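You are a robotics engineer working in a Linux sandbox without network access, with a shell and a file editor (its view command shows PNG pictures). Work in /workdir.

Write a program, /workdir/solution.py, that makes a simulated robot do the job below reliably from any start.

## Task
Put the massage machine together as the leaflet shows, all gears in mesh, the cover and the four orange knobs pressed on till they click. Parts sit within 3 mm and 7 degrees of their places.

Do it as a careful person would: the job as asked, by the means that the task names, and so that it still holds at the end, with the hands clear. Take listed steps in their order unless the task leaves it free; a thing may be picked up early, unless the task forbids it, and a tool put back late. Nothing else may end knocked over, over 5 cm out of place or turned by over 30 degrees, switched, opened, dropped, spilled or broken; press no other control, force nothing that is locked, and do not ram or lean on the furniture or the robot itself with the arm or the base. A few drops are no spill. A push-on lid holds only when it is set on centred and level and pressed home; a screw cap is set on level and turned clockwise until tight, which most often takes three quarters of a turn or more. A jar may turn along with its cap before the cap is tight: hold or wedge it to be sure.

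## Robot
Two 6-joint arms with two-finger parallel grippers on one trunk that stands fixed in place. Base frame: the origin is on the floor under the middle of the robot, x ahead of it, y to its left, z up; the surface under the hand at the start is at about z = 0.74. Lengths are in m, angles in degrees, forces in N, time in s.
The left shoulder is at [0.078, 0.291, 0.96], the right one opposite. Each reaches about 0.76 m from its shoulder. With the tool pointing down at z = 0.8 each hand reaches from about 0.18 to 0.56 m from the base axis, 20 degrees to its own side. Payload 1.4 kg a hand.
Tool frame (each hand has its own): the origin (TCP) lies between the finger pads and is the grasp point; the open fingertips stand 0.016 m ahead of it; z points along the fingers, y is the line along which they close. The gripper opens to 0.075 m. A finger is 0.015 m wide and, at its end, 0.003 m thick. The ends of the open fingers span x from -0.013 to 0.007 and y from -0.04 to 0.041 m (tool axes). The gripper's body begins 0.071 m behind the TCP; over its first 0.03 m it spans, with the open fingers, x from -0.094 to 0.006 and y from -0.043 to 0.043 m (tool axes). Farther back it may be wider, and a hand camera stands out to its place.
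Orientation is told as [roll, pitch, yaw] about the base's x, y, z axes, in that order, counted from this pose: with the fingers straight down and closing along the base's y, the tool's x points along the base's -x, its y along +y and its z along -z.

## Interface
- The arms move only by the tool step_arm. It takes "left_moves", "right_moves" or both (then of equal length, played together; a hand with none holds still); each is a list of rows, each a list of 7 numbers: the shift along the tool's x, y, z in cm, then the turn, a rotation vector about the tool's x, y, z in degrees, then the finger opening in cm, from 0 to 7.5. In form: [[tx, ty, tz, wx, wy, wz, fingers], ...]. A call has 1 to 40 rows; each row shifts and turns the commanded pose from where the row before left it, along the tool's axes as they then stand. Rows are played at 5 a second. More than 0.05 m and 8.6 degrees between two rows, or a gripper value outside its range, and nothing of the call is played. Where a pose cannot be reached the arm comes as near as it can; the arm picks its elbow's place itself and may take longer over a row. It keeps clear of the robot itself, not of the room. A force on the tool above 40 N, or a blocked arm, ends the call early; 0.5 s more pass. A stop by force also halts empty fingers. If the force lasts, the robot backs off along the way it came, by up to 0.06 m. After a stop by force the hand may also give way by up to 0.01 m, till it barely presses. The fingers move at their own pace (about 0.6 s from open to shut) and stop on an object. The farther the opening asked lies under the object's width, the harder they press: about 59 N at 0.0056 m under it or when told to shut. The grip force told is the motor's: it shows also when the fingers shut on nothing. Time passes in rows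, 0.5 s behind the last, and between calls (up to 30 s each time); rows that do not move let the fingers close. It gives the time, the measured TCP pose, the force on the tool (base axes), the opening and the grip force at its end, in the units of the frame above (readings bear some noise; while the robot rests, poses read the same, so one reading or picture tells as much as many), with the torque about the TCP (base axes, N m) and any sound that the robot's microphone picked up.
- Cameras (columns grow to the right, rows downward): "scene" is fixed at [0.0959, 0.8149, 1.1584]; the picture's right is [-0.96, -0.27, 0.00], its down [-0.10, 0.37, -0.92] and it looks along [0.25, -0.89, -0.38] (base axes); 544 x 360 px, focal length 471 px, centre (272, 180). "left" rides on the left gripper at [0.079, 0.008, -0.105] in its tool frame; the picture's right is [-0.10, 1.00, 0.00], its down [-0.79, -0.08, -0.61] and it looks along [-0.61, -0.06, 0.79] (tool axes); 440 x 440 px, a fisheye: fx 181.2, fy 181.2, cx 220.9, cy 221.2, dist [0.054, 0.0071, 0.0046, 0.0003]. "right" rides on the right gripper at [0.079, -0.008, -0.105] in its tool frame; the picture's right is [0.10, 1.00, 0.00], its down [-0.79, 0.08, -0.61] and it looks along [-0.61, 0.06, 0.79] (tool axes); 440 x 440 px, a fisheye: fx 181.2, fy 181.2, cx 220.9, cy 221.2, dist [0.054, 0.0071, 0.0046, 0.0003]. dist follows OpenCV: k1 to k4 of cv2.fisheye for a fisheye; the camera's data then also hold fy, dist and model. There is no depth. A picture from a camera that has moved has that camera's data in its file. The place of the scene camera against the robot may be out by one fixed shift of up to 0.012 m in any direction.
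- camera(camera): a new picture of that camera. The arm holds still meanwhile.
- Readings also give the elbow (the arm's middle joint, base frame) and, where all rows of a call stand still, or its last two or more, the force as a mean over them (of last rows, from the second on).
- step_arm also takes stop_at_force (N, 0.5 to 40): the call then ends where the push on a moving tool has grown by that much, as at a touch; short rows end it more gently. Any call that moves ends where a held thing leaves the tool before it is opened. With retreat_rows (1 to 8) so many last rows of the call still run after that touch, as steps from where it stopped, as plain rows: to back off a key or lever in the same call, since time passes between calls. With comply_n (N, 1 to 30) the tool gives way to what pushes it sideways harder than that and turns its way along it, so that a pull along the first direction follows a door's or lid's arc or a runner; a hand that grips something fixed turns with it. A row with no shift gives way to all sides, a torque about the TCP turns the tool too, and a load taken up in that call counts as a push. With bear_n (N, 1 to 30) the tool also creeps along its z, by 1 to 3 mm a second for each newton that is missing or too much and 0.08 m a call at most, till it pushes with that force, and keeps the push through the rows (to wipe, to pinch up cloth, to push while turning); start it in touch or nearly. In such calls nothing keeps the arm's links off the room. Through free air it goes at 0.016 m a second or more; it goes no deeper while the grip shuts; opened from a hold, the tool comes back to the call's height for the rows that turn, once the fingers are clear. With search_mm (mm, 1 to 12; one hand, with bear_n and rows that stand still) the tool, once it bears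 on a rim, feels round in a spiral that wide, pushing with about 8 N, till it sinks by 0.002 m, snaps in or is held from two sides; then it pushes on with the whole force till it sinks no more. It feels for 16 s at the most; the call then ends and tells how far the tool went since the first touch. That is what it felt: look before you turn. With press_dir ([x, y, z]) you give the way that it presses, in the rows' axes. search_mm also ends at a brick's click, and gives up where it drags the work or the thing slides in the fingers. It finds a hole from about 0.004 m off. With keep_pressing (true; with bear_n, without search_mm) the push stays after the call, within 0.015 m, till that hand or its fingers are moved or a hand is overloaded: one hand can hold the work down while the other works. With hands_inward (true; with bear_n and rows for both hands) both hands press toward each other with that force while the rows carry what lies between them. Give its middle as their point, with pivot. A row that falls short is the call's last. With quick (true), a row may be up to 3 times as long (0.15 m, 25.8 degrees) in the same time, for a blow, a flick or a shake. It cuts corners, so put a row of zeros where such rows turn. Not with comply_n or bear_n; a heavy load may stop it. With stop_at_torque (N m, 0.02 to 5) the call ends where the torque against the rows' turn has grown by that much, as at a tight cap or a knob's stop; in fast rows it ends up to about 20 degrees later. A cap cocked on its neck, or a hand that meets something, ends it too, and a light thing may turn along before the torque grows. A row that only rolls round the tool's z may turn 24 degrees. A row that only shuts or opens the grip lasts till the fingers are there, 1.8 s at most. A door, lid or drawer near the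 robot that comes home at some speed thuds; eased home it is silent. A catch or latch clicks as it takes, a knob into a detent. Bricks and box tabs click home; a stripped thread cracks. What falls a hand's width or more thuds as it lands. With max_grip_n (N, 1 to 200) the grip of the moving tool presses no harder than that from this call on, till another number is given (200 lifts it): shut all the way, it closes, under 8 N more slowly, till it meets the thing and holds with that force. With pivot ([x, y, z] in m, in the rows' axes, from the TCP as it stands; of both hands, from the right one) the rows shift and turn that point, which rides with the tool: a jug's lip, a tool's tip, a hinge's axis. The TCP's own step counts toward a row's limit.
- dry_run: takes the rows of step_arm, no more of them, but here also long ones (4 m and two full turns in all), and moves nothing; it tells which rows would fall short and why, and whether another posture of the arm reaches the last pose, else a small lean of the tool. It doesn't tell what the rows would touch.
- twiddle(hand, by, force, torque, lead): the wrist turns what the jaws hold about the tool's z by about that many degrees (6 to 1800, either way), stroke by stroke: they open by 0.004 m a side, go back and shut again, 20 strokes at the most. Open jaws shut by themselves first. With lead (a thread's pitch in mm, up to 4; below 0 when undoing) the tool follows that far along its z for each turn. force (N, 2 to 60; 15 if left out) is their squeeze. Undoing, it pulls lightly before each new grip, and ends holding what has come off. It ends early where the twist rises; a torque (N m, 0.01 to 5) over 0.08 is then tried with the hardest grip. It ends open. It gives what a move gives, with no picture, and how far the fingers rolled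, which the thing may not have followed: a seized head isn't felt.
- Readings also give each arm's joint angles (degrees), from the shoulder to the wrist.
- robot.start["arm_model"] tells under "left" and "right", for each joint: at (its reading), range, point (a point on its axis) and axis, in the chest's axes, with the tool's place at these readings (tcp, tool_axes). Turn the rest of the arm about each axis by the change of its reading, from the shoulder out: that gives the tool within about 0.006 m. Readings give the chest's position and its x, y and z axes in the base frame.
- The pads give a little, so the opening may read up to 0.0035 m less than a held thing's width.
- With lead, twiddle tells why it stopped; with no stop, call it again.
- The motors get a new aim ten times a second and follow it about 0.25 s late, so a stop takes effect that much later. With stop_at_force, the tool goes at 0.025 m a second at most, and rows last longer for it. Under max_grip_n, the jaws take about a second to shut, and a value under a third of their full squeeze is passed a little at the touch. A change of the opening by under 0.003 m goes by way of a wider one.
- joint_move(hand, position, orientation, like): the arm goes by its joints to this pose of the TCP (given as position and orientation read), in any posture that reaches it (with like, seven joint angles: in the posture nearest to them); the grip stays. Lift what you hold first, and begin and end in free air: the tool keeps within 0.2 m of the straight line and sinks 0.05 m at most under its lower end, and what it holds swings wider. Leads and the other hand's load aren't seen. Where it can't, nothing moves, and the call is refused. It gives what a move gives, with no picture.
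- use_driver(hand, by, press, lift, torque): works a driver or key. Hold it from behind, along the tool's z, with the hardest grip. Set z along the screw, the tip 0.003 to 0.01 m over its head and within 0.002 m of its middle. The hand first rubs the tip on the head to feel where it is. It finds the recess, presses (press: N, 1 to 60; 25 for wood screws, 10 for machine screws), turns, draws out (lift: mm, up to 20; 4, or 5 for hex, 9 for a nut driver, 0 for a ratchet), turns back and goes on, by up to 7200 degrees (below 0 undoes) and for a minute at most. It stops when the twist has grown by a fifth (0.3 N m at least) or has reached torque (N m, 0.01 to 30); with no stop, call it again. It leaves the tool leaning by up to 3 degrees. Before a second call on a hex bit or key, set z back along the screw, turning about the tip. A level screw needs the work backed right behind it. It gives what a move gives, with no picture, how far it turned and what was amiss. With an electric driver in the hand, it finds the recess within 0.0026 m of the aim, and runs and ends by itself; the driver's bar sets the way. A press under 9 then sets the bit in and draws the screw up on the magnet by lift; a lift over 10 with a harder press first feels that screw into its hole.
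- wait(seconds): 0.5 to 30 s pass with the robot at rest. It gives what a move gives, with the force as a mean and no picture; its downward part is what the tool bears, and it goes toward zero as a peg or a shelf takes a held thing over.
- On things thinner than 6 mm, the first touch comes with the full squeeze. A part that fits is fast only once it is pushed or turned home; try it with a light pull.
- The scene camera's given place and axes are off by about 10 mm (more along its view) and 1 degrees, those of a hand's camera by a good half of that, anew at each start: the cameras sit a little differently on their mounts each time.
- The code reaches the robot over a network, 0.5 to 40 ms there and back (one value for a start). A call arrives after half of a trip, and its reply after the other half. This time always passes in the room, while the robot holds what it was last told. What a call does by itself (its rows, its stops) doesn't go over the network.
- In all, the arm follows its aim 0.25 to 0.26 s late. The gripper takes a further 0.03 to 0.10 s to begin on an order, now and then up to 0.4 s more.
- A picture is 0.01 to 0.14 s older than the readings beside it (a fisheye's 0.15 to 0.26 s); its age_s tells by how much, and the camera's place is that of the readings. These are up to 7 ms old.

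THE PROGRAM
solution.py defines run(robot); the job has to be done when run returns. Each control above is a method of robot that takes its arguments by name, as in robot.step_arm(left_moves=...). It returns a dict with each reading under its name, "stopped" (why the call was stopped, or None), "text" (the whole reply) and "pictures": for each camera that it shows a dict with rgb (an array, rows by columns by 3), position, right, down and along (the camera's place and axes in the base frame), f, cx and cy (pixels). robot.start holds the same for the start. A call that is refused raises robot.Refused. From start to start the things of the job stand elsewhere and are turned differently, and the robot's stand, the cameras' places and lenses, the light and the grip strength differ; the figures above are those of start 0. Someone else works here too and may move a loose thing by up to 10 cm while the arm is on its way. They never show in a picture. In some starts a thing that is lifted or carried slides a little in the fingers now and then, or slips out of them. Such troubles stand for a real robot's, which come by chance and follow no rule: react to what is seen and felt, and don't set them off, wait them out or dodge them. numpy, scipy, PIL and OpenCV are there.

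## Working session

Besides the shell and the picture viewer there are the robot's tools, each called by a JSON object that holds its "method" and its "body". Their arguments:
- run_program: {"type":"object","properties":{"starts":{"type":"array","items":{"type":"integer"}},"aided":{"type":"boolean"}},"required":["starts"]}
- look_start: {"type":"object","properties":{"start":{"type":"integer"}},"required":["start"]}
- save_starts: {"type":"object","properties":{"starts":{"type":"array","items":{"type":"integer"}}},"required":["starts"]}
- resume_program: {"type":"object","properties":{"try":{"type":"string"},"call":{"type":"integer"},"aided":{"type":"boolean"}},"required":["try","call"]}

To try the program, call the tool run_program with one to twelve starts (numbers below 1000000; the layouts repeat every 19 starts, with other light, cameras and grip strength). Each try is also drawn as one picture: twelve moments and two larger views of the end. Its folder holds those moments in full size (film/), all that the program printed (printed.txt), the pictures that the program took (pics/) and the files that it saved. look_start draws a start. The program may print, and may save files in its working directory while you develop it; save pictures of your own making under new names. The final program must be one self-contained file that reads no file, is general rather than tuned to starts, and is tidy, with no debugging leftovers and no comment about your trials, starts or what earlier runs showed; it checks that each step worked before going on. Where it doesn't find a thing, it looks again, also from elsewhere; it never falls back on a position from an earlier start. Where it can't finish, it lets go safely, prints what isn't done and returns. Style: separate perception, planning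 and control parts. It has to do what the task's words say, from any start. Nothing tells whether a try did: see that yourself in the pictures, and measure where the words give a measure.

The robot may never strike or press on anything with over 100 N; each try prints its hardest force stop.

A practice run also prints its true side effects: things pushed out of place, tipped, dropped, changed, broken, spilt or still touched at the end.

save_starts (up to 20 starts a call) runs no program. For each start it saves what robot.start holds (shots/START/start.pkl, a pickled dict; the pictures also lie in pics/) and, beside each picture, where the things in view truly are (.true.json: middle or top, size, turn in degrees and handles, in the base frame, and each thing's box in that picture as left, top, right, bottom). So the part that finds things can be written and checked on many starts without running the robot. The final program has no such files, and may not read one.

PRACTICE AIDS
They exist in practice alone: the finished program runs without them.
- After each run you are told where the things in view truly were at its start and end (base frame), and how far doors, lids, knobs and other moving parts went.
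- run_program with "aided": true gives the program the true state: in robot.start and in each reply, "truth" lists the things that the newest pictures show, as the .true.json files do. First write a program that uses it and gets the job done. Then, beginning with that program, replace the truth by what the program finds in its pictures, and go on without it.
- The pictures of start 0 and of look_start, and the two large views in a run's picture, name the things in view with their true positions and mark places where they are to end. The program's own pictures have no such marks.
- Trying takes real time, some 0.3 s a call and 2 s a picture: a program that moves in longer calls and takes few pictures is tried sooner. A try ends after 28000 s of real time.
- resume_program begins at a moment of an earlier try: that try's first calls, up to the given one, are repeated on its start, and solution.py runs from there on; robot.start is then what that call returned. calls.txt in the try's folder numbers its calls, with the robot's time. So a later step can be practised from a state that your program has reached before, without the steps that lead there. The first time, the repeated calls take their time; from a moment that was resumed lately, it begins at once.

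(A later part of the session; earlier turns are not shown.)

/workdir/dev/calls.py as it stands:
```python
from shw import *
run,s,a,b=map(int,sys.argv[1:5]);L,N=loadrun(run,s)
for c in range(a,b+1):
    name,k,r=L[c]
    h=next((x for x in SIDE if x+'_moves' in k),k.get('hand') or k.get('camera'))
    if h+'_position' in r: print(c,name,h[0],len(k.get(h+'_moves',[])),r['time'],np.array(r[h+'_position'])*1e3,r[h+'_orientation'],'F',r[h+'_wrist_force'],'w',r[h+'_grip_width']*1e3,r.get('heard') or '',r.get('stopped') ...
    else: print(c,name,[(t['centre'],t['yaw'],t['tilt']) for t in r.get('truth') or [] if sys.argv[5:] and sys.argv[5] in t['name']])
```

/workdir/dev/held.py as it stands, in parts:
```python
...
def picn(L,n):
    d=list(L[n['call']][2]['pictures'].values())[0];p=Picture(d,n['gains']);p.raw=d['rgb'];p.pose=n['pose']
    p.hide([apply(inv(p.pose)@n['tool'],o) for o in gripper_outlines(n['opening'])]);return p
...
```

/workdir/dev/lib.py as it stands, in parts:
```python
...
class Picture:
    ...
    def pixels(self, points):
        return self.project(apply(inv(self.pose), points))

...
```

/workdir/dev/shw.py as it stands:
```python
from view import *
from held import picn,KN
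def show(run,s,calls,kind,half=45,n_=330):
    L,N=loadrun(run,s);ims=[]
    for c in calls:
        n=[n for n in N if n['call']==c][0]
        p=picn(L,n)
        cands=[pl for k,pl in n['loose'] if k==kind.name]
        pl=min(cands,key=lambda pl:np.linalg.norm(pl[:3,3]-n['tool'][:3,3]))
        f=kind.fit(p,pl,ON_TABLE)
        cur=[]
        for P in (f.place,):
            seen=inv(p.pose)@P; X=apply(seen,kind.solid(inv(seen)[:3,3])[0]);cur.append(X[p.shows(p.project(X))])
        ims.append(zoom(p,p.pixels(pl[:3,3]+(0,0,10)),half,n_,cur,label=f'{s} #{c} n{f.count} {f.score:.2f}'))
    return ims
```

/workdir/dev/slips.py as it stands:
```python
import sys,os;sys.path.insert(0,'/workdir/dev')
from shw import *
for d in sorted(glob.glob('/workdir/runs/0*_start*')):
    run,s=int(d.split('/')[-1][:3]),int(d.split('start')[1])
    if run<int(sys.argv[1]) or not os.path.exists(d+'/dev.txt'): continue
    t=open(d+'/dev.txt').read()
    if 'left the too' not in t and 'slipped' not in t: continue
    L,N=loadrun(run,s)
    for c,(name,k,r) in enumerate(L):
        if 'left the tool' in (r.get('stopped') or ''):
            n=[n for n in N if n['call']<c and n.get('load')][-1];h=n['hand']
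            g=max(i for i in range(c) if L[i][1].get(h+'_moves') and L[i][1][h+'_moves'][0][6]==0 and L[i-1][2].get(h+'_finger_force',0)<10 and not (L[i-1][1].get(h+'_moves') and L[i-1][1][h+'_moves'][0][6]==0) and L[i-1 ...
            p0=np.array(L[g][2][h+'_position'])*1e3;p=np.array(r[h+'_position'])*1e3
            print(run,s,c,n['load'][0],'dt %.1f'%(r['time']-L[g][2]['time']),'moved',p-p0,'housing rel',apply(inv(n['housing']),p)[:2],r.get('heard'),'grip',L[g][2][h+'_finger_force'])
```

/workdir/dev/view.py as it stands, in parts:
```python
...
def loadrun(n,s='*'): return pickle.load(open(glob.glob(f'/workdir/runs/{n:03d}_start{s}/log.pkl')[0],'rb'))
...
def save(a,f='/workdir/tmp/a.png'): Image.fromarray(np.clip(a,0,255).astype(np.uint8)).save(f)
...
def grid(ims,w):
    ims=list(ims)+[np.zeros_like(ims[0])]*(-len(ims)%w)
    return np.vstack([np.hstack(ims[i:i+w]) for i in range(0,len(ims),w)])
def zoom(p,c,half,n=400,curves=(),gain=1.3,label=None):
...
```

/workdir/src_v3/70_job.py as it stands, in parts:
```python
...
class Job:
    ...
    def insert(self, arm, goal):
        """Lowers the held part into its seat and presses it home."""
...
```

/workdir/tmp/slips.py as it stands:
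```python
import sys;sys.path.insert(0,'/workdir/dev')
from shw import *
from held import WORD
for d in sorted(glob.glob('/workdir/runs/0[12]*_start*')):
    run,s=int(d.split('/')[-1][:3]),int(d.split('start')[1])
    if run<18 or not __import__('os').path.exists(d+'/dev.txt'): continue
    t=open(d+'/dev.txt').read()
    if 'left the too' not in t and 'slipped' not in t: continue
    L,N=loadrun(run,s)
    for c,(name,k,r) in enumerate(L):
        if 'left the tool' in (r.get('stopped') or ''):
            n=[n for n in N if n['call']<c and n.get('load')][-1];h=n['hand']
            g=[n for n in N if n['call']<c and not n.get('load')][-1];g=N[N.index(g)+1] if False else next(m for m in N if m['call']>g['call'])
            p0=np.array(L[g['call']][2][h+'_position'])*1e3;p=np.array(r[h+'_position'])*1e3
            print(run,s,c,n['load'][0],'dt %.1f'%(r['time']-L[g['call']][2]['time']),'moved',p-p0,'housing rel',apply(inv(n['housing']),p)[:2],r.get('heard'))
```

{"method": "run_program", "body": {"starts": [124,125,126,127,128,129,130,131,132,133,134,135]}}

```text
start 124: the program ran to its end; ended at 1638 s after 921 calls; force stops 0; side effects: none; picture: runs/030_start124/film.png
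truly, at the start (base frame, m): machine housing middle [0.411, -0.01, 0.765], turned -90.0 degrees; gear motor middle [0.553, 0.002, 0.76], turned -104.0 degrees; battery pack middle [0.541, -0.241, 0.757], turned -22.0 degrees; idler gear middle [0.434, 0.274, 0.75], turned 170.0 degrees; drive gear middle [0.591, 0.273, 0.761], turned 75.0 degrees; kneading disc middle [0.431, 0.179, 0.751], turned -94.0 degrees; idler gear middle [0.49, -0.171, 0.75], turned 59.0 degrees; drive gear middle [0.596, -0.086, 0.761], turned -72.0 degrees; kneading disc middle [0.312, 0.213, 0.751], turned -172.0 degrees; massage knob middle [0.593, 0.197, 0.753], turned 128.0 degrees; massage knob middle [0.296, 0.06, 0.753], turned 34.0 degrees; massage knob middle [0.292, -0.043, 0.753], turned 85.0 degrees; massage knob middle [0.281, -0.118, 0.753], turned 74.0 degrees; machine cover middle [0.347, -0.296, 0.752], turned 174.0 degrees
truly, at the end (base frame, m): machine housing middle [0.411, -0.01, 0.765], turned -90.0 degrees; drive gear middle [0.411, 0.05, 0.788], turned 89.0 degrees; kneading disc middle [0.411, -0.071, 0.809], turned -174.0 degrees; kneading disc middle [0.391, 0.066, 0.815], turned -90.0 degrees; massage knob middle [0.593, 0.197, 0.753], turned 128.0 degrees; massage knob middle [0.296, 0.06, 0.753], turned 34.0 degrees; massage knob middle [0.292, -0.043, 0.753], turned 85.0 degrees; massage knob middle [0.281, -0.118, 0.753], turned 74.0 degrees; machine cover middle [0.411, -0.01, 0.798], turned 90.0 degrees; green plug middle [0.509, -0.674, 0.748], turned 1.0 degrees

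start 125: the program ran to its end; ended at 515 s after 348 calls; force stops 0; side effects: none; picture: runs/030_start125/film.png
truly, at the start (base frame, m): machine housing middle [0.454, -0.046, 0.765], turned -90.0 degrees; gear motor middle [0.588, -0.023, 0.76], turned -39.0 degrees; battery pack middle [0.723, -0.332, 0.757], turned 137.0 degrees; idler gear middle [0.59, 0.192, 0.75], turned -105.0 degrees; drive gear middle [0.615, 0.108, 0.761], turned -29.0 degrees; kneading disc middle [0.479, 0.175, 0.751], turned -101.0 degrees; idler gear middle [0.619, -0.3, 0.75], turned -91.0 degrees; drive gear middle [0.635, -0.114, 0.761], turned -78.0 degrees; kneading disc middle [0.37, 0.125, 0.751], turned -90.0 degrees; massage knob middle [0.33, 0.018, 0.753], turned 69.0 degrees; massage knob middle [0.317, -0.058, 0.753], turned 122.0 degrees; massage knob middle [0.372, 0.201, 0.753], turned 88.0 degrees; massage knob middle [0.335, -0.13, 0.753], turned 145.0 degrees; machine cover middle [0.46, -0.278, 0.752], turned 9.0 degrees
truly, at the end (base frame, m): machine housing middle [0.455, -0.046, 0.765], turned -90.0 degrees; kneading disc middle [0.454, -0.106, 0.809], turned -172.0 degrees; kneading disc middle [0.455, 0.015, 0.809], turned -92.0 degrees; massage knob middle [0.426, -0.11, 0.819], turned 86.0 degrees; massage knob middle [0.454, -0.014, 0.819], turned -148.0 degrees; massage knob middle [0.455, 0.043, 0.819], turned -5.0 degrees; massage knob middle [0.482, -0.102, 0.819], turned 174.0 degrees; machine cover middle [0.455, -0.046, 0.798], turned -90.0 degrees

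start 126: the program ran to its end; ended at 516 s after 362 calls; force stops 0; side effects: none; picture: runs/030_start126/film.png
truly, at the start (base frame, m): machine housing middle [0.367, -0.024, 0.765], turned -94.0 degrees; gear motor middle [0.553, 0.021, 0.76], turned 173.0 degrees; battery pack middle [0.495, -0.13, 0.757], turned -163.0 degrees; idler gear middle [0.55, 0.106, 0.75], turned 120.0 degrees; drive gear middle [0.488, 0.292, 0.761], turned -159.0 degrees; kneading disc middle [0.382, 0.176, 0.751], turned -95.0 degrees; idler gear middle [0.491, -0.198, 0.75], turned 143.0 degrees; drive gear middle [0.644, -0.268, 0.761], turned -59.0 degrees; kneading disc middle [0.251, 0.182, 0.751], turned -92.0 degrees; massage knob middle [0.394, 0.261, 0.753], turned 55.0 degrees; massage knob middle [0.525, 0.171, 0.753], turned -96.0 degrees; massage knob middle [0.222, -0.021, 0.753], turned 101.0 degrees; massage knob middle [0.224, -0.178, 0.753], turned 31.0 degrees; machine cover middle [0.347, -0.289, 0.752], turned 92.0 degrees; machine leaflet middle [0.697, 0.015, 0.873], turned -91.0 degrees
truly, at the end (base frame, m): machine housing middle [0.367, -0.024, 0.765], turned -94.0 degrees; kneading disc middle [0.371, 0.036, 0.809], turned -95.0 degrees; kneading disc middle [0.363, -0.084, 0.809], turned 5.0 degrees; massage knob middle [0.369, 0.008, 0.819], turned -26.0 degrees; massage knob middle [0.374, 0.064, 0.819], turned 107.0 degrees; massage knob middle [0.334, -0.086, 0.819], turned -52.0 degrees; massage knob middle [0.391, -0.081, 0.819], turned 30.0 degrees; machine cover middle [0.367, -0.024, 0.798], turned 86.0 degrees; green plug middle [0.459, -0.674, 0.748], turned 1.0 degrees; black plug middle [0.543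, -0.676, 0.748], turned 1.0 degrees

start 127: the program ran to its end; ended at 512 s after 349 calls; force stops 0; side effects: none; picture: runs/030_start127/film.png
truly, at the start (base frame, m): machine housing middle [0.361, -0.01, 0.765], turned -90.0 degrees; gear motor middle [0.545, 0.192, 0.76], turned 43.0 degrees; battery pack middle [0.495, -0.338, 0.757], turned -88.0 degrees; idler gear middle [0.498, -0.071, 0.75], turned 83.0 degrees; drive gear middle [0.509, 0.093, 0.761], turned -95.0 degrees; kneading disc middle [0.42, 0.329, 0.751], turned 179.0 degrees; idler gear middle [0.596, -0.289, 0.75], turned 113.0 degrees; drive gear middle [0.508, -0.163, 0.761], turned -35.0 degrees; kneading disc middle [0.257, 0.177, 0.751], turned -89.0 degrees; massage knob middle [0.339, 0.301, 0.753], turned -147.0 degrees; massage knob middle [0.381, 0.15, 0.753], turned -13.0 degrees; massage knob middle [0.227, -0.018, 0.753], turned -35.0 degrees; massage knob middle [0.248, -0.086, 0.753], turned 96.0 degrees; machine cover middle [0.324, -0.217, 0.752], turned -2.0 degrees
truly, at the end (base frame, m): machine housing middle [0.361, -0.01, 0.765], turned -90.0 degrees; kneading disc middle [0.361, 0.05, 0.809], turned -91.0 degrees; kneading disc middle [0.36, -0.07, 0.809], turned -172.0 degrees; massage knob middle [0.361, 0.022, 0.819], turned 134.0 degrees; massage knob middle [0.332, -0.074, 0.819], turned -87.0 degrees; massage knob middle [0.389, -0.066, 0.819], turned -96.0 degrees; massage knob middle [0.362, 0.079, 0.819], turned 78.0 degrees; machine cover middle [0.361, -0.01, 0.798], turned -90.0 degrees; green plug middle [0.459, -0.674, 0.748], turned 1.0 degrees; black plug middle [0.543, -0.676, 0.748], turned 1.0 degrees

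start 128: the program ran to its end; ended at 473 s after 329 calls; force stops 0; side effects: none; picture: runs/030_start128/film.png
truly, at the start (base frame, m): machine housing middle [0.405, 0.078, 0.765], turned -90.0 degrees; gear motor middle [0.518, 0.092, 0.76], turned -108.0 degrees; battery pack middle [0.574, -0.128, 0.757], turned 83.0 degrees; idler gear middle [0.585, 0.072, 0.75], turned -58.0 degrees; drive gear middle [0.578, 0.201, 0.761], turned -91.0 degrees; kneading disc middle [0.484, 0.303, 0.751], turned -178.0 degrees; idler gear middle [0.629, -0.219, 0.75], turned -59.0 degrees; drive gear middle [0.564, -0.019, 0.761], turned 174.0 degrees; kneading disc middle [0.407, 0.439, 0.751], turned 173.0 degrees; massage knob middle [0.333, 0.321, 0.753], turned 57.0 degrees; massage knob middle [0.277, 0.204, 0.753], turned -166.0 degrees; massage knob middle [0.28, 0.113, 0.753], turned 117.0 degrees; massage knob middle [0.276, 0.028, 0.753], turned 103.0 degrees; machine cover middle [0.37, -0.147, 0.752], turned -3.0 degrees
truly, at the end (base frame, m): machine housing middle [0.405, 0.078, 0.765], turned -90.0 degrees; kneading disc middle [0.404, 0.018, 0.809], turned -171.0 degrees; kneading disc middle [0.406, 0.138, 0.809], turned -91.0 degrees; massage knob middle [0.406, 0.167, 0.819], turned 129.0 degrees; massage knob middle [0.405, 0.11, 0.819], turned 54.0 degrees; massage knob middle [0.433, 0.022, 0.819], turned 70.0 degrees; massage knob middle [0.376, 0.014, 0.819], turned -104.0 degrees; machine cover middle [0.405, 0.078, 0.798], turned 89.0 degrees; green plug middle [0.509, -0.574, 0.748], turned 1.0 degrees; black plug middle [0.593, -0.576, 0.748], turned 1.0 degrees

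start 129: the program ran to its end; ended at 517 s after 351 calls; force stops 0; side effects: none; picture: runs/030_start129/film.png
truly, at the start (base frame, m): machine housing middle [0.461, -0.06, 0.765], turned -90.0 degrees; gear motor middle [0.591, -0.043, 0.76], turned 170.0 degrees; battery pack middle [0.58, -0.231, 0.757], turned -159.0 degrees; idler gear middle [0.519, 0.119, 0.75], turned 52.0 degrees; drive gear middle [0.636, 0.246, 0.761], turned -31.0 degrees; kneading disc middle [0.485, 0.243, 0.751], turned -52.0 degrees; idler gear middle [0.654, -0.216, 0.75], turned 161.0 degrees; drive gear middle [0.594, -0.141, 0.761], turned -89.0 degrees; kneading disc middle [0.355, 0.207, 0.751], turned 82.0 degrees; massage knob middle [0.32, 0.095, 0.753], turned -126.0 degrees; massage knob middle [0.429, 0.099, 0.753], turned -145.0 degrees; massage knob middle [0.339, 0.0, 0.753], turned 105.0 degrees; massage knob middle [0.329, -0.091, 0.753], turned 88.0 degrees; machine cover middle [0.415, -0.318, 0.752], turned 101.0 degrees
truly, at the end (base frame, m): machine housing middle [0.461, -0.06, 0.765], turned -90.0 degrees; kneading disc middle [0.461, 0.001, 0.809], turned 89.0 degrees; kneading disc middle [0.461, -0.12, 0.809], turned 10.0 degrees; massage knob middle [0.432, -0.125, 0.819], turned -109.0 degrees; massage knob middle [0.462, 0.029, 0.819], turned -133.0 degrees; massage knob middle [0.489, -0.116, 0.819], turned 134.0 degrees; massage knob middle [0.461, -0.027, 0.819], turned 177.0 degrees; machine cover middle [0.461, -0.06, 0.798], turned 90.0 degrees

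start 130: the program ran to its end; ended at 651 s after 408 calls; force stops 0; side effects: none; picture: runs/030_start130/film.png
truly, at the start (base frame, m): machine housing middle [0.411, 0.04, 0.765], turned -90.0 degrees; gear motor middle [0.536, 0.139, 0.76], turned 176.0 degrees; battery pack middle [0.541, -0.297, 0.757], turned -73.0 degrees; idler gear middle [0.494, 0.375, 0.75], turned -165.0 degrees; drive gear middle [0.56, -0.045, 0.761], turned 42.0 degrees; kneading disc middle [0.441, 0.261, 0.751], turned -94.0 degrees; idler gear middle [0.607, -0.179, 0.75], turned 37.0 degrees; drive gear middle [0.702, -0.226, 0.761], turned -135.0 degrees; kneading disc middle [0.32, 0.28, 0.751], turned 32.0 degrees; massage knob middle [0.286, 0.14, 0.753], turned 94.0 degrees; massage knob middle [0.276, 0.076, 0.753], turned -10.0 degrees; massage knob middle [0.285, 0.006, 0.753], turned 101.0 degrees; massage knob middle [0.29, -0.046, 0.753], turned 109.0 degrees; machine cover middle [0.384, -0.173, 0.752], turned -2.0 degrees; green plug middle [0.509, -0.624, 0.748], turned 1.0 degrees; machine leaflet middle [0.74, 0.117, 0.873], turned -91.0 degrees
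truly, at the end (base frame, m): machine housing middle [0.411, 0.04, 0.765], turned -90.0 degrees; kneading disc middle [0.411, -0.021, 0.809], turned -175.0 degrees; kneading disc middle [0.411, 0.101, 0.809], turned 88.0 degrees; massage knob middle [0.41, 0.072, 0.819], turned -27.0 degrees; massage knob middle [0.412, 0.129, 0.819], turned 3.0 degrees; massage knob middle [0.439, -0.018, 0.819], turned -141.0 degrees; massage knob middle [0.382, -0.023, 0.819], turned -104.0 degrees; machine cover middle [0.411, 0.04, 0.798], turned -90.0 degrees; green plug middle [0.509, -0.624, 0.748], turned 1.0 degrees; black plug middle [0.593, -0.626, 0.748], turned 1.0 degrees

start 131: the program ran to its end; ended at 611 s after 395 calls; force stops 0; side effects: none; picture: runs/030_start131/film.png
truly, at the start (base frame, m): machine housing middle [0.468, -0.119, 0.765], turned -89.0 degrees; gear motor middle [0.614, 0.069, 0.76], turned -159.0 degrees; battery pack middle [0.638, -0.268, 0.757], turned -31.0 degrees; idler gear middle [0.55, 0.148, 0.75], turned 29.0 degrees; drive gear middle [0.62, -0.014, 0.761], turned 122.0 degrees; kneading disc middle [0.443, 0.213, 0.751], turned 3.0 degrees; idler gear middle [0.621, -0.399, 0.75], turned -90.0 degrees; drive gear middle [0.614, -0.108, 0.761], turned -90.0 degrees; kneading disc middle [0.38, 0.092, 0.751], turned 163.0 degrees; massage knob middle [0.517, 0.063, 0.753], turned -44.0 degrees; massage knob middle [0.341, -0.01, 0.753], turned -43.0 degrees; massage knob middle [0.328, -0.089, 0.753], turned 74.0 degrees; massage knob middle [0.325, -0.144, 0.753], turned 86.0 degrees; machine cover middle [0.44, -0.336, 0.752], turned 6.0 degrees
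truly, at the end (base frame, m): machine housing middle [0.468, -0.119, 0.765], turned -89.0 degrees; kneading disc middle [0.469, -0.179, 0.809], turned -170.0 degrees; kneading disc middle [0.467, -0.059, 0.809], turned -87.0 degrees; massage knob middle [0.497, -0.174, 0.819], turned -39.0 degrees; massage knob middle [0.468, -0.087, 0.819], turned -83.0 degrees; massage knob middle [0.466, -0.03, 0.819], turned 93.0 degrees; massage knob middle [0.441, -0.184, 0.819], turned 30.0 degrees; machine cover middle [0.468, -0.119, 0.798], turned -89.0 degrees

start 132: the program ran to its end; ended at 508 s after 349 calls; force stops 0; side effects: none; picture: runs/030_start132/film.png
truly, at the start (base frame, m): machine housing middle [0.314, -0.068, 0.765], turned 93.0 degrees; gear motor middle [0.486, -0.006, 0.76], turned -153.0 degrees; battery pack middle [0.488, -0.242, 0.757], turned -84.0 degrees; idler gear middle [0.467, 0.266, 0.75], turned -20.0 degrees; drive gear middle [0.46, 0.139, 0.761], turned 100.0 degrees; kneading disc middle [0.271, 0.134, 0.751], turned 72.0 degrees; idler gear middle [0.477, -0.311, 0.75], turned 46.0 degrees; drive gear middle [0.458, -0.114, 0.761], turned -69.0 degrees; kneading disc middle [0.221, 0.312, 0.751], turned 76.0 degrees; massage knob middle [0.378, 0.257, 0.753], turned 94.0 degrees; massage knob middle [0.174, -0.057, 0.753], turned 94.0 degrees; massage knob middle [0.183, -0.191, 0.753], turned -65.0 degrees; massage knob middle [0.369, 0.113, 0.753], turned 171.0 degrees; machine cover middle [0.298, -0.329, 0.752], turned -5.0 degrees; green plug middle [0.409, -0.674, 0.748], turned 1.0 degrees; black plug middle [0.493, -0.676, 0.748], turned 1.0 degrees
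truly, at the end (base frame, m): machine housing middle [0.314, -0.068, 0.765], turned 93.0 degrees; kneading disc middle [0.317, -0.128, 0.809], turned 94.0 degrees; kneading disc middle [0.311, -0.008, 0.809], turned 10.0 degrees; massage knob middle [0.283, -0.013, 0.819], turned -51.0 degrees; massage knob middle [0.319, -0.157, 0.819], turned -168.0 degrees; massage knob middle [0.339, -0.003, 0.819], turned -47.0 degrees; massage knob middle [0.315, -0.1, 0.819], turned 84.0 degrees; machine cover middle [0.314, -0.068, 0.798], turned -87.0 degrees; green plug middle [0.409, -0.674, 0.748], turned 1.0 degrees; black plug middle [0.493, -0.676, 0.748], turned 1.0 degrees; yellow plug middle [0.579, -0.674, 0.748], turned 179.0 degrees

start 133: the program ran to its end; ended at 603 s after 392 calls; force stops 0; side effects: none; picture: runs/030_start133/film.png
truly, at the start (base frame, m): machine housing middle [0.361, 0.04, 0.765], turned -90.0 degrees; gear motor middle [0.522, -0.121, 0.76], turned 42.0 degrees; battery pack middle [0.498, -0.192, 0.757], turned 132.0 degrees; idler gear middle [0.561, 0.234, 0.75], turned -72.0 degrees; drive gear middle [0.439, 0.347, 0.761], turned -103.0 degrees; kneading disc middle [0.424, 0.213, 0.751], turned -93.0 degrees; idler gear middle [0.688, -0.164, 0.75], turned -64.0 degrees; drive gear middle [0.517, 0.023, 0.761], turned -70.0 degrees; kneading disc middle [0.294, 0.309, 0.751], turned 76.0 degrees; massage knob middle [0.233, 0.223, 0.753], turned 96.0 degrees; massage knob middle [0.247, 0.153, 0.753], turned 87.0 degrees; massage knob middle [0.216, -0.078, 0.753], turned 108.0 degrees; massage knob middle [0.428, -0.14, 0.753], turned 3.0 degrees; machine cover middle [0.302, -0.236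, 0.752], turned 100.0 degrees; machine leaflet middle [0.71, 0.09, 0.873], turned -92.0 degrees
truly, at the end (base frame, m): machine housing middle [0.361, 0.04, 0.765], turned -90.0 degrees; kneading disc middle [0.362, -0.021, 0.809], turned 7.0 degrees; kneading disc middle [0.361, 0.1, 0.809], turned 88.0 degrees; massage knob middle [0.39, -0.017, 0.819], turned 8.0 degrees; massage knob middle [0.362, 0.129, 0.819], turned 83.0 degrees; massage knob middle [0.333, -0.024, 0.819], turned -58.0 degrees; massage knob middle [0.36, 0.072, 0.819], turned 94.0 degrees; machine cover middle [0.361, 0.04, 0.798], turned 90.0 degrees; green plug middle [0.459, -0.624, 0.748], turned 1.0 degrees; black plug middle [0.543, -0.626, 0.748], turned 1.0 degrees

start 134: the program ran to its end; ended at 568 s after 380 calls; force stops 0; side effects: none; picture: runs/030_start134/film.png
truly, at the start (base frame, m): machine housing middle [0.455, 0.02, 0.765], turned -90.0 degrees; gear motor middle [0.435, 0.348, 0.76], turned -136.0 degrees; battery pack middle [0.603, -0.156, 0.757], turned -115.0 degrees; idler gear middle [0.576, 0.36, 0.75], turned -84.0 degrees; drive gear middle [0.588, 0.142, 0.761], turned -94.0 degrees; kneading disc middle [0.519, 0.254, 0.751], turned -87.0 degrees; idler gear middle [0.654, -0.265, 0.75], turned -45.0 degrees; drive gear middle [0.587, -0.025, 0.761], turned -91.0 degrees; kneading disc middle [0.405, 0.221, 0.751], turned -99.0 degrees; massage knob middle [0.324, 0.098, 0.753], turned -166.0 degrees; massage knob middle [0.581, 0.073, 0.753], turned 4.0 degrees; massage knob middle [0.309, 0.042, 0.753], turned 154.0 degrees; massage knob middle [0.331, -0.05, 0.753], turned 100.0 degrees; machine cover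 middle [0.432, -0.221, 0.752], turned 166.0 degrees
truly, at the end (base frame, m): machine housing middle [0.446, 0.059, 0.765], turned -89.0 degrees; kneading disc middle [0.446, -0.001, 0.809], turned -174.0 degrees; kneading disc middle [0.446, 0.119, 0.809], turned -90.0 degrees; massage knob middle [0.418, -0.004, 0.819], turned -166.0 degrees; massage knob middle [0.474, 0.002, 0.819], turned 34.0 degrees; massage knob middle [0.446, 0.091, 0.819], turned -133.0 degrees; massage knob middle [0.446, 0.148, 0.819], turned 158.0 degrees; machine cover middle [0.446, 0.059, 0.798], turned 90.0 degrees; green plug middle [0.559, -0.624, 0.748], turned 1.0 degrees

start 135: the program ran to its end; ended at 633 s after 388 calls; force stops 0; side effects: none; picture: runs/030_start135/film.png
truly, at the start (base frame, m): machine housing middle [0.464, -0.048, 0.765], turned -90.0 degrees; gear motor middle [0.588, 0.016, 0.76], turned -130.0 degrees; battery pack middle [0.586, -0.286, 0.757], turned -75.0 degrees; idler gear middle [0.473, 0.248, 0.75], turned 174.0 degrees; drive gear middle [0.604, 0.203, 0.761], turned -63.0 degrees; kneading disc middle [0.488, 0.125, 0.751], turned -90.0 degrees; idler gear middle [0.656, -0.302, 0.75], turned -56.0 degrees; drive gear middle [0.638, -0.111, 0.761], turned 67.0 degrees; kneading disc middle [0.364, 0.248, 0.751], turned 99.0 degrees; massage knob middle [0.328, 0.031, 0.753], turned -59.0 degrees; massage knob middle [0.331, -0.086, 0.753], turned -91.0 degrees; massage knob middle [0.428, -0.243, 0.753], turned -54.0 degrees; massage knob middle [0.413, 0.113, 0.753], turned -169.0 degrees; machine cover middle [0.423, -0.374, 0.752], turned 5.0 degrees
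truly, at the end (base frame, m): machine housing middle [0.464, -0.048, 0.765], turned -90.0 degrees; kneading disc middle [0.464, 0.013, 0.809], turned -89.0 degrees; kneading disc middle [0.464, -0.108, 0.809], turned 8.0 degrees; massage knob middle [0.493, -0.104, 0.819], turned -31.0 degrees; massage knob middle [0.464, -0.016, 0.819], turned 0.0 degrees; massage knob middle [0.436, -0.112, 0.819], turned -38.0 degrees; massage knob middle [0.463, 0.041, 0.819], turned 56.0 degrees; machine cover middle [0.464, -0.048, 0.798], turned 90.0 degrees
```

```bash
cd /workdir; python dev/sum.py 30 | cut -c1-520; awk '/PICK disc/{n++} n>=2' runs/030_start124/dev.txt | head -24 | cut -c1-220
```

```text
124:  batR0w:b? motR30:b? idlR0:b? idlL10:b? driL20:b? driR30:b? covR0:nnbwbbn!b disL0:<#224{'stopped': 'stopped in row 20 (left hand): the held thing left the to> [a part slipped out of the left hand.] {missing ['disc']} {missing ['disc']} {missing ['disc']} disL20:b? [no disc was found within reach.] {missing ['disc']} {missing ['disc']} {missing ['disc']} [no disc was found within reach.] {missing ['disc']} {missing ['disc']} {missing ['disc']} [no disc was found within reach.] {missing ['disc']} {missing ['disc
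125:  batR50*: batR10w:b? motR30:b? idlR20:b? idlL20:b? driL30:b? driR30:b? covR10:nn!b disL10:b? disL30:b? knoR10:!b knoL10:bp! knoR10:bnp! knoR10:bp!
126:  batR0w:b? motR30:b? idlR0:b? idlL10:b? driL0:b? driR30:b? covR0:nnb!wl disL0:b? disL0:b? knoL0:bp! knoL0:bp! knoR-8:gbp! knoL0:<Trying.> knoL-4:lg!b
127:  batR0w:b? motL20:b? idlR0:b? idlR20:b? knoL30*:g driR0:b? driL20:b? covR0:nn!b disL0:b? disL10:b? knoL10:bp! knoL0:bp! knoL10:gbp! knoR10:bp!
128:  batR20w:b? motL0:b? idlR20:b? idlL30:b? driL20:bn? driL30:b? covL20:nn!b disL0:b? disL0:b? knoL0:bp! knoL0:!b knoL10:bp! knoR10:l [the knob is not between the fingers.] knoR10:!b
129:  batR0w:b? motR30:b? idlL20:b? idlR30:b? driR20:gnbn? driL30:b? covR10:nn!b disL0:b? disR30:b? knoL0:bp! knoR10:bp! knoR10:bp! knoR10:bp!
130:  {missing ['drive gear']} batR10w:bw? motL0:b? idlL0:b? idlR20:b? driR20:b? driR40*: driR0:b? covR10:nnbwbbnb!w disL0:b? disL0:b? knoL0:bp! knoL0:!b knoL0:bp! knoL10:bp!
131:  batR30*: batR0w:bw? motL30:b? idlL30:bw? idlR30:b? driR30:gb? driR40*:g driR20:b? covR0:nn!b disR10:b? disL0*: disR0:b? knoR10:bp! knoR10:bp! knoR0:bp! knoR30:bp!
132:  batR10w:bw? motR20:b? idlR0:b? idlL10:b? knoR-4*:lg driR0:b? driL0:b? covR0:nn!b disR10:b? disL0:b? knoR0:bp! knoL10:bp! knoL0:bp! knoL-8:lg!b
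133:  batR0w:b? motR0:b? idlL0:b? idlR50*: idlR0:b? driL0:b? driL20:b? covR0:nn!b disL0:b? disL0: [the disc slipped out of the fingers.] disL0:b? knoR10:bp! knoL10:bp! knoL10:bp! knoL-8:gbp!
134:  batR30w:bw? motL0:bwb? idlL0:b? idlR40*: idlL0:b? driL20:b? driR40*: driR10:b? covR20:nn!b disL0:b? disL0:b? knoL0:bp! knoL0:bp! knoL10:bp! knoL20:bp!
135:  batR0:b? motL40*: motR10:b? idlL20:b? idlR30:bw?l driL30:b? driR40*: driR0:b? covR10:nn!b disL10:b? disL30:b? knoL10:bp! knoR10:bp! knoR10:bp! knoR10:!b
#314 t489 PICK disc left lean 20 heading 41 width 22.5 cost 2.2 
  #316 loose True [424.4 176.4] 86 true-est None
  #318 trim [ 1.  -1.9 -0.2] -> [ 0.5 -0.2 -3.1] [-0.3 -0.3  0.1] n 2
  #319 trim [ 0.5  0.3 -0.4] -> [ 0.5  0.3 -0.4] [-0.1 -0.2 -0.1] n 0
  #319 at grasp [-0.3 -0.1] z -0.4
  #321 gripped True w22.0 [ 4.4 -0.  25.4]
  #324 look est [-2.1  2.1 30.   0.3 -0.1  0.6] true None F [-0.5  1.7 -0.5] w22.0
  #324 held est [-2.1  2.1 29.9  0.2 -0.2  0.6] true None F [-0.5  1.7 -0.5] w22.0
  #326 look est [-1.8  1.1 14.2  0.4  0.2  0.3] true None F [-1.2  0.9  1.4] w22.0
  #326 held est [-1.7  1.2 14.1 -0.1 -0.3  0.3] true None F [-1.2  0.9  1.4] w22.0
  #327 trim [ 1.2  1.7 -0.9] -> [ 0.  -0.1 -2.2] [ 0.4 -0.3 -0.2] n 1
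  #329 bear6 est [-0.2 -0.1 -0.6 -0.2  0.3  0.1] true  F [-3.6  2.1 -1. ] w22.0
  #330 look est [ 0.6  0.  -0.6 -0.2  0.3  0.1] true None F [-3.6  2.1 -1. ] w22.0
  #330 home? disc [-0.4 -0.4 -0.4 -0.1 -0.1  0.3] true None
DONE disc [-0.6 -0.2 -0.3  0.3  0.2 -1.3] true None
Trying again, because no disc was found within reach.
stock [('kno', 587, 195), ('kno', 274, -120), ('kno', 285, -45), ('kno', 290, 58)] housing [404.8 -11.7] -90 missing ['disc']
stock [('kno', 587, 195), ('kno', 275, -120), ('kno', 289, 58), ('kno', 284, -46)] housing [404.8 -11.9] -90 missing ['disc']
stock [('kno', 586, 195), ('kno', 273, -120), ('kno', 289, 59), ('kno', 284, -44)] housing [402.3 -13.5] -91 missing ['disc']
Trying again, because no disc was found within reach.
stock [('kno', 586, 195), ('kno', 273, -120), ('kno', 290, 58), ('kno', 285, -45)] housing [405.  -11.4] -91 missing ['disc']
stock [('kno', 586, 195), ('kno', 274, -120), ('kno', 288, 58), ('kno', 284, -45)] housing [404.9 -11.7] -91 missing ['disc']
stock [('kno', 587, 194), ('kno', 272, -121), ('kno', 282, -46), ('kno', 290, 58)] housing [405.  -11.9] -91 missing ['disc']
Trying again, because no disc was found within reach.
```

View /workdir/runs/030_start124/film/11_1638s.png

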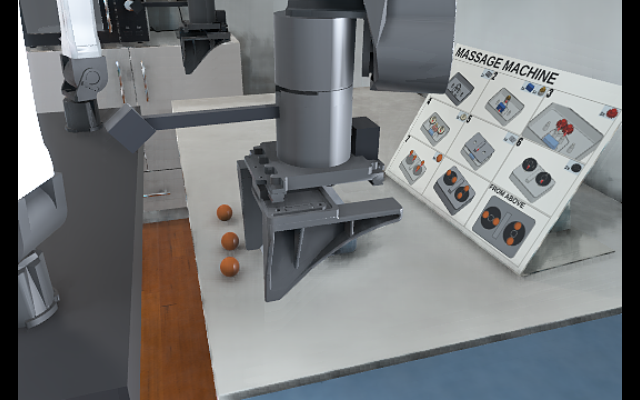

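```bash
cd /workdir; export OMP_NUM_THREADS=1 OPENBLAS_NUM_THREADS=1; python dev/slips.py 30; cd dev; python calls.py 30 124 218 232 | cut -c1-200; cat view.py; cat > ../tmp/t3.py <<'E'
import sys;sys.path.insert(0,'/workdir/dev')
from shw import *
L,N=loadrun(30,124)
ims=[]
for n in [n for n in N if n['call']>224][:14]:
    p=picn(L,n);c=p.pixels(np.array([390,66,810.]))
    if 30<c[0]<410 and 30<c[1]<410: ims.append(zoom(p,c,85,280,[],label=n['call'],gain=1.4))
save(grid(ims[:8],4))
E
python ../tmp/t3.py
```

```text
30 124 224 disc dt 6.4 moved [  98.7 -164.5   90.9] housing rel [-60.01   7.63] None grip 57.4
218 camera []
219 step_arm l 3 314.0 [311.3 211.8 775.3] [0.3, 0.4, -38.5] F [0.4, 1.8, 3.1] w 41.8  
220 step_arm l 3 315.1 [312.4 213.  762.8] [0.6, 0.8, -38.9] F [-1.0, -0.4, 4.6] w 41.8  
221 step_arm l 2 316.2 [312.8 213.5 762.7] [0.8, 0.8, -38.8] F [-0.1, -1.0, 5.1] w 22.3  
222 camera []
223 step_arm l 6 318.0 [314.9 213.7 793.6] [0.9, 0.3, -38.6] F [-0.1, -0.3, -2.5] w 22.3  
224 step_arm l 20 322.6 [411.5  49.  853.6] [-0.1, -0.2, 42.8] F [2.5, -1.1, 0.8] w 0.0  stopped in row 20 (left hand): the held thing left the tool; the commanded pose is now the measured one
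225 joint_move l 0 323.4 [411.5  49.  853.6] [-0.1, -0.2, 42.8] F [0.9, -1.0, -0.3] w 0.0  
226 step_arm l 2 324.5 [411.6  49.2 853.6] [-0.1, -0.2, 42.8] F [-0.3, -0.9, 0.4] w 42.0  
227 step_arm l 6 326.2 [412.9  50.5 899. ] [0.0, -0.1, 42.9] F [-0.4, -0.7, -2.2] w 42.0  
228 camera []
229 camera []
230 step_arm l 14 329.7 [397.9  56.7 918. ] [0.6, 2.9, -15.3] F [1.4, -0.9, -0.1] w 75.1  
231 camera []
232 step_arm l 9 332.1 [402.5 140.7 903.2] [0.4, 6.6, -55.6] F [2.1, -1.6, 0.0] w 75.1  
import sys;sys.path.insert(0,'/workdir/dev')
from lib import *
import pickle,glob
from PIL import Image
np.set_printoptions(precision=2,suppress=True,linewidth=200)
def loadrun(n,s='*'): return pickle.load(open(glob.glob(f'/workdir/runs/{n:03d}_start{s}/log.pkl')[0],'rb'))
def pic(L,i,pose=None):
    d=list(L[i][2]['pictures'].values())[0];p=Picture(d);p.raw=d['rgb']
    if pose is not None: p.pose=pose
    return p
def save(a,f='/workdir/tmp/a.png'): Image.fromarray(np.clip(a,0,255).astype(np.uint8)).save(f)
def crop(p,target,half,n=400,up=None):
    z=np.array(target)-p.pose[:3,3];z=unit(z)
    y=-np.array(up,float) if up is not None else p.pose[:3,1]
    x=unit(np.cross(y,z));y=np.cross(z,x)
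    u=np.linspace(-half,half,n);U,V=np.meshgrid(u,u)
    uv=p.pixels(np.array(target)+U[...,None]*x+V[...,None]*y).astype(np.float32)
    return cv2.remap(p.raw,uv,None,cv2.INTER_CUBIC)
def grid(ims,w):
    ims=list(ims)+[np.zeros_like(ims[0])]*(-len(ims)%w)
    return np.vstack([np.hstack(ims[i:i+w]) for i in range(0,len(ims),w)])
def zoom(p,c,half,n=400,curves=(),gain=1.3,label=None):
    "raw pixel crop around pixel c with curves (camera-frame points) drawn"
    k=n/(2*half);A=np.array([[k,0,n/2-k*c[0]],[0,k,n/2-k*c[1]]])
    im=np.clip(cv2.warpAffine(p.raw,A,(n,n),flags=cv2.INTER_CUBIC)*float(gain),0,255).astype(np.uint8)
    for X,col in zip(curves,[(0,255,0),(255,0,255),(0,255,255),(255,255,0)]*9):
        for u in p.project(X)*k+A[:,2]:
            if np.all(np.abs(u)<5000): cv2.circle(im,tuple(np.rint(u*16).astype(int)),12,col,-1,cv2.LINE_AA,4)
    if label: cv2.putText(im,str(label),(3,14),0,.45,(255,255,0),1,cv2.LINE_AA)
    return im
```

View /workdir/tmp/a.png

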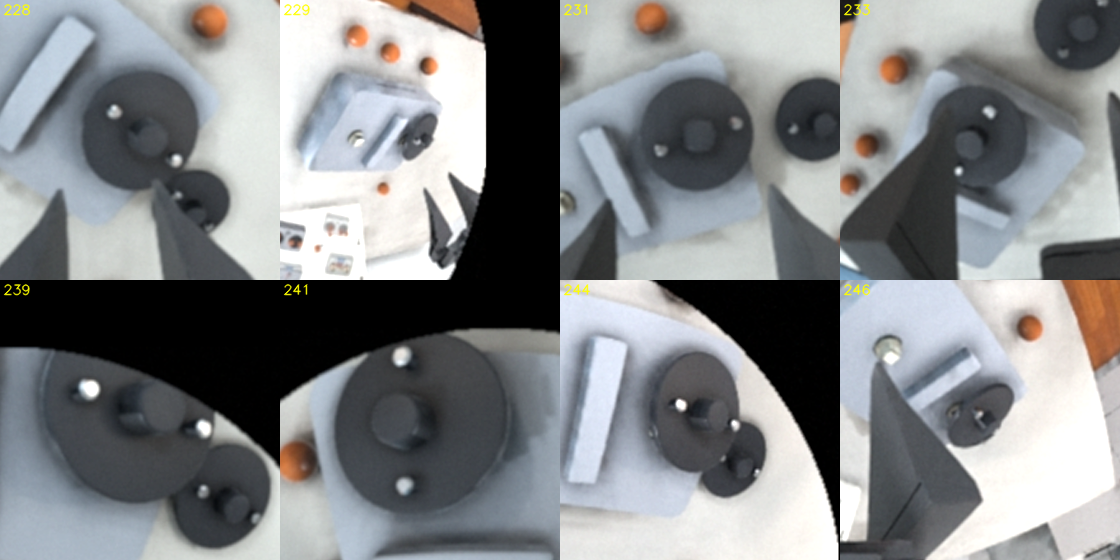

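```bash
cd /workdir; sed -n 95,216p src/20_edges.py; cat src/25_solids.py | sed -n 60,130p; grep -n "^def \|^class \|^[A-Z_]* *=" src/10_geometry.py; cat dev/x20.py
```

```text
        colour = np.median(self.sample(pixels)[self.shows(pixels)], 0) + 1
        return colour.mean() / colour


def edge_candidates(picture, pixels, normals, kinds, reach, count):
    """Offsets and weights of the strongest matching edges across each point."""
    offsets = np.arange(-reach - 2.5, reach + 2.51, 0.5)
    across = pixels[:, None] + offsets[None, :, None] * normals[:, None]
    along = (normals[:, ::-1] * (1, -1))[:, None]
    colour = sum(picture.sample(across + t * along) for t in (-1.2, 0, 1.2)) / 3
    grey = colour.mean(-1)
    d = colour[:, 6:-4] - colour[:, 4:-6]
    ridge = 0.6 * (grey[:, 5:-5] - (grey[:, 1:-9] + grey[:, 9:-1]) / 2)
    step, light, cool = np.sqrt((d ** 2).mean(-1)), d.mean(-1), 2.5 * (d[..., 2] - d[..., 0])
    looks = [step, ridge, -ridge, light, -light, cool, -cool, 0.8 * (d[..., 0] - d[..., 1]),
             np.maximum(cool, 0.7 * step)]
    row = np.arange(len(kinds))
    strength = np.stack(looks)[kinds, row]
    middle = strength[:, 1:-1]
    peaks = np.zeros_like(strength)
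    peaks[:, 1:-1] = np.where((middle > strength[:, :-2]) & (middle >= strength[:, 2:]), middle, 0)
    peaks *= picture.shows(across[:, 5:-5]) / (grey[:, 5:-5] + 25)
    best = np.argsort(-peaks, 1)[:, :count]
    weights = np.clip((peaks[row[:, None], best] - 0.012) / 0.06, 0, 1)
    best = np.clip(best, 1, strength.shape[1] - 2)
    a, b, c = (strength[row[:, None], best + k] for k in (-1, 0, 1))
    return offsets[5 + best] + 0.5 * np.clip(0.5 * (a - c) / np.minimum(a - 2 * b + c, -1e-6), -0.5, 0.5), weights


class Fit:
    """A shape's pose in a camera's axes, the share of its edges found, and what they tell about the pose."""

    def __init__(self, seen):
        self.seen, self.score, self.count = seen, 0.0, 0
        self.info, self.pull = np.zeros((6, 6)), np.zeros(6)
        self.tangents, self.kinds, self.found = np.zeros((0, 3)), np.zeros(0, int), np.zeros(0)

    def share(self, *kinds, least=30):
        """The score of some kinds of edge alone; it is low where few of them are in view."""
        found = self.found[np.isin(self.kinds, kinds)] if kinds else self.found
        return found.sum() / max(len(found), least)

    def both_ways(self, least):
        """The lower of the scores of the edges that run along the shape's x and along its y."""
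        along = self.tangents[:, :2] ** 2
        return (self.found @ along / np.maximum(along.sum(0), least)).min()


def fit_edges(picture, seen, shape, spread, passes=WIDE, prior=None):
    """Moves a shape till its edges lie on the picture's; `spread` is the doubt about the prior pose."""
    prior = seen if prior is None else prior
    stiffness = np.linalg.inv(covariance(spread))
    fit = Fit(seen)
    for reach, tolerance in passes:
        points, tangents, kinds = shape(inv(fit.seen)[:3, 3])
        pixels = picture.project(apply(fit.seen, points))
        keep = picture.shows(pixels)
        if keep.sum() < 10:
            return Fit(seen)
        points, tangents, kinds, pixels = points[keep], tangents[keep], kinds[keep], pixels[keep]
        normals = unit(picture.project(apply(fit.seen, points + 0.1 * tangents)) - pixels)[:, ::-1] * (1, -1)
        offsets, weights = edge_candidates(picture, pixels, normals, kinds, reach, 3 if reach < 6 else 5)

        def across(moved):
            return ((picture.project(apply(fit.seen, moved)) - pixels) * normals).sum(-1)

        slope = (across(points + 0.01 * np.eye(3)[:, None]) / 0.01).T
        jacobian = np.c_[slope, np.cross(points, slope)]
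        for _ in range(4):
            errors = offsets - across(points)[:, None]
            likely = weights * np.exp(-0.5 * (errors / tolerance) ** 2)
            total = likely.sum(1) + 1e-9
            weighted = jacobian.T * (total / (total + 0.3)) / (2 * tolerance) ** 2
            fit.info, pull = weighted @ jacobian, weighted @ ((likely * errors).sum(1) / total)
            step = np.linalg.solve(fit.info + stiffness, pull - stiffness @ change(prior, fit.seen))
            fit.seen, fit.pull = fit.seen @ nudge(step), pull - fit.info @ step
        fit.tangents, fit.kinds, fit.found = tangents, kinds, likely.max(1)
        fit.score, fit.count = fit.found.mean(), len(points)
    return fit


def best_fit(picture, guesses, shape, spread, passes=WIDE, prior=None):
    return max((fit_edges(picture, g, shape, spread, passes, prior) for g in guesses), key=lambda f: f.score)


def line(a, b, count, kind):
    a, b = np.array(a, float), np.array(b, float)
    points = a + (np.arange(count)[:, None] + 0.5) / count * (b - a)
    return points, np.tile(unit(b - a), (count, 1)), np.full(count, kind)


def arc(centre, radius, z, count, kind, start=0, end=360):
    a = np.radians(start + (end - start) * (np.arange(count) + 0.5) / count)
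    points = np.c_[centre[0] + radius * np.cos(a), centre[1] + radius * np.sin(a), np.full(count, z)]
    return points, np.c_[-np.sin(a), np.cos(a), np.zeros(count)], np.full(count, kind)


def join(curves):
    return tuple(np.concatenate(part) for part in zip(*curves))


def only(curve, keep):
    return tuple(part[keep] for part in curve)


def rounded(a, b, radius, z, kind, gap=5.0):
    """Rectangle with half sides a and b and round corners."""
    curves = []
    for turn, (u, v) in enumerate(((a, b), (b, a), (a, b), (b, a))):
        side = [line((u, radius - v, z), (u, v - radius, z), max(2, int(2 * (v - radius) / gap)), kind)]
        if radius:
            side.append(arc((u - radius, v - radius), radius, z, 5, kind, 0, 90))
        points, tangents, kinds = join(side)
        r = rot_z(turn * np.pi / 2).T
        curves.append((points @ r, tangents @ r, kinds))
    return join(curves)


def facing(curve, eye):
    """How far the upright wall under each point of an outline is turned to the eye."""
    view = unit(eye - curve[0])
    return curve[1][:, 1] * view[:, 0] - curve[1][:, 0] * view[:, 1]

    def __init__(self, *prisms, marks=()):
        self.prisms, self.marks = prisms, marks
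        self.height = max(p.high for p in prisms)
        self.radius = max(np.linalg.norm(p.outline, axis=1).max() for p in prisms)
        self.base = prisms[0].at(0)
        self.half = int(self.radius / self.CELL) + 3
        self.relief = np.full((2 * self.half + 1,) * 2, -1.0, np.float32)
        for p in sorted(prisms, key=lambda p: p.high):
            corners = np.rint((p.outline / self.CELL + self.half) * 16).astype(np.int32)
            cv2.fillPoly(self.relief, [corners], float(p.high), shift=4)
        self.relief = cv2.erode(self.relief, np.ones((3, 3)))

    def _blocked(self, points, towards, steps):
        path = points[:, None] + steps[:, None] * towards[:, None]
        cells = np.clip(np.rint(path[..., :2] / self.CELL).astype(int) + self.half, 0, 2 * self.half)
        return ((self.relief[cells[..., 1], cells[..., 0]] > path[..., 2]) & (path[..., 2] > 0)).any(1)

    def all_edges(self, eye):
        rows, steps = [], np.geomspace(0.8, 1.6 * self.height, 24)
        for prism in self.prisms:
            points, tangents, turned, outer = prism.edges(eye)
            view = unit(eye - points)
            outward = unit(np.cross(tangents, view) + 1e-9)
            free = outer & ~self._blocked(points + 0.6 * outward, -view, steps)
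            kinds = np.where(free, prism.look, prism.crease)
            rows.append((points, tangents, kinds, turned & (kinds != NONE)))
        rows += [(*mark, np.ones(len(mark[0]), bool)) for mark in self.marks]
        points, tangents, kinds, shown = join(rows)
        shown[shown] = ~self._blocked(points[shown], unit(eye - points[shown]), steps)
        return points, tangents, kinds, shown

    def __call__(self, eye):
        *curve, shown = self.all_edges(eye)
        return only(curve, shown)

    def hulls(self):
        return [np.vstack([p.at(p.low), p.at(p.high)]) for p in self.prisms]


class Ball(Solid):
    """A ball with a flat foot."""

    def __init__(self, radius, centre, look):
        levels = centre + radius * np.array([0.45, 0.75, 0.92, 1.0])
        super().__init__(*[Prism(circle(radius * u, count=16), 0, z) for u, z in zip((1, 0.89, 0.66, 0.39), levels)])
        self.centre, self.look = np.array([0, 0, centre]), look

    def all_edges(self, eye):
        distance = np.linalg.norm(eye - self.centre)
        view = unit(eye - self.centre)
        u = unit(np.cross((0.6, 0.8, 0), view))
        axes = np.array([u, np.cross(view, u), view])
        points, tangents, kinds = arc((0, 0), self.radius * np.sqrt(1 - (self.radius / distance) ** 2),
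                                      self.radius ** 2 / distance, 60, self.look)
        points = points @ axes + self.centre
        return points, tangents @ axes, kinds, points[:, 2] > 0.3


class Lying(Solid):
    """A round solid on its side, with its top toward x; `origin` is a height on its axis."""

    def __init__(self, solid, origin):
        half = solid.height / 2
        super().__init__(Prism(oblong(half, solid.radius) + (half - origin, 0), 0, 2 * solid.radius))
        self.solid, self.foot = solid, pose(rot_y(90 * DEG), (-origin, 0, solid.radius))
        self.base = apply(self.foot, solid.base)

    def all_edges(self, eye):
        points, tangents, kinds, shown = self.solid.all_edges(apply(inv(self.foot), eye))
        return apply(self.foot, points), tangents @ self.foot[:3, :3].T, kinds, shown
4:DEG = np.pi / 180
5:SIDE = {"left": 1, "right": -1}
6:DOWN = np.diag([-1.0, 1.0, -1.0])
7:TABLE = 740.0
8:PLATFORM = (800.0, 860.0)  # heights of the slab that carries the arms
9:WRIST_TO_TCP = np.array([44.0, 0.0, 166.3])
10:JOINT_LOW = np.radians([-140, -88, -65, -178, -88, -118])
11:JOINT_HIGH = np.radians([140, 118, 85, -2, 88, 118])
14:def rot_x(a):
19:def rot_y(a):
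24:def rot_z(a):
29:def pose(rot=None, at=(0, 0, 0)):
37:def shift(x=0.0, y=0.0, z=0.0):
41:def flat(x, y, yaw=0.0, z=TABLE):
45:def inv(m):
49:def apply(m, points):
53:def nudge(d):
58:def change(a, b):
68:def between(a, b, u):
72:def covariance(spread):
76:def doubt_at(frame, spread):
84:def tilt_of(m):
88:def yaw_of(m):
92:def wrap(a, period=2 * np.pi):
96:def unit(v):
100:def tool_pose(at, yaw=0.0, lean=0.0):
105:def shoulder_of(hand):
109:def links(hand, q):
117:def forward(hand, q):
121:def inverse(hand, tool):
139:def joint_room(q):
144:def gravity_torques(frames):
# topples the motor on purpose, then lets the job recover
_carry=Insertion.carry
def carry(self):
    h=self.hands
    if self.kind is MOTOR and not hasattr(h,'dropped'):
        h.dropped=True;arm=self.arm
        rng=np.random.default_rng(int(abs(arm.tool[0,3])*1e3))
        at=(arm.tool@self.part.place)[:3,3]*(1,1,0)+(0,0,TABLE+24)
        spots=h.planner.free_spots(self.part)
        for _ in range(400):
            at[:2]=spots[rng.integers(len(spots))]
            a=rng.uniform(0,6.28);R=cv2.Rodrigues(np.array([np.cos(a),np.sin(a),0])*62*DEG)[0]@(arm.tool@self.part.place)[:3,:3]
            t=pose(R,at)@inv(self.part.place)
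            if h.planner.pose_cost(arm.hand,t,hand_points(30),Relief(self.scene))<1 and arm.can_pass([t]): break
        h.travel(arm,t)
        print('DROP')
        with contextlib.suppress(Trouble): arm.grip(40)
        raise Slipped('test drop')
    _carry(self)
Insertion.carry=carry
SETBACKS=3
_steps=leaflet_steps
def leaflet_steps(): return _steps()[1:2]
_pick=Hands.pick
def pick(self,plan):
    print('KIND fallen' if plan.part.kind is FALLEN else 'KIND upright',[ (t['centre'],t['yaw'],t['tilt']) for t in self.rig.reply.get('truth') or [] if 'motor' in t['name']], 'raise' if plan.stops and tilt_of(plan.stops[0])>.1 else '')
    _pick(self,plan)
Hands.pick=pick
```

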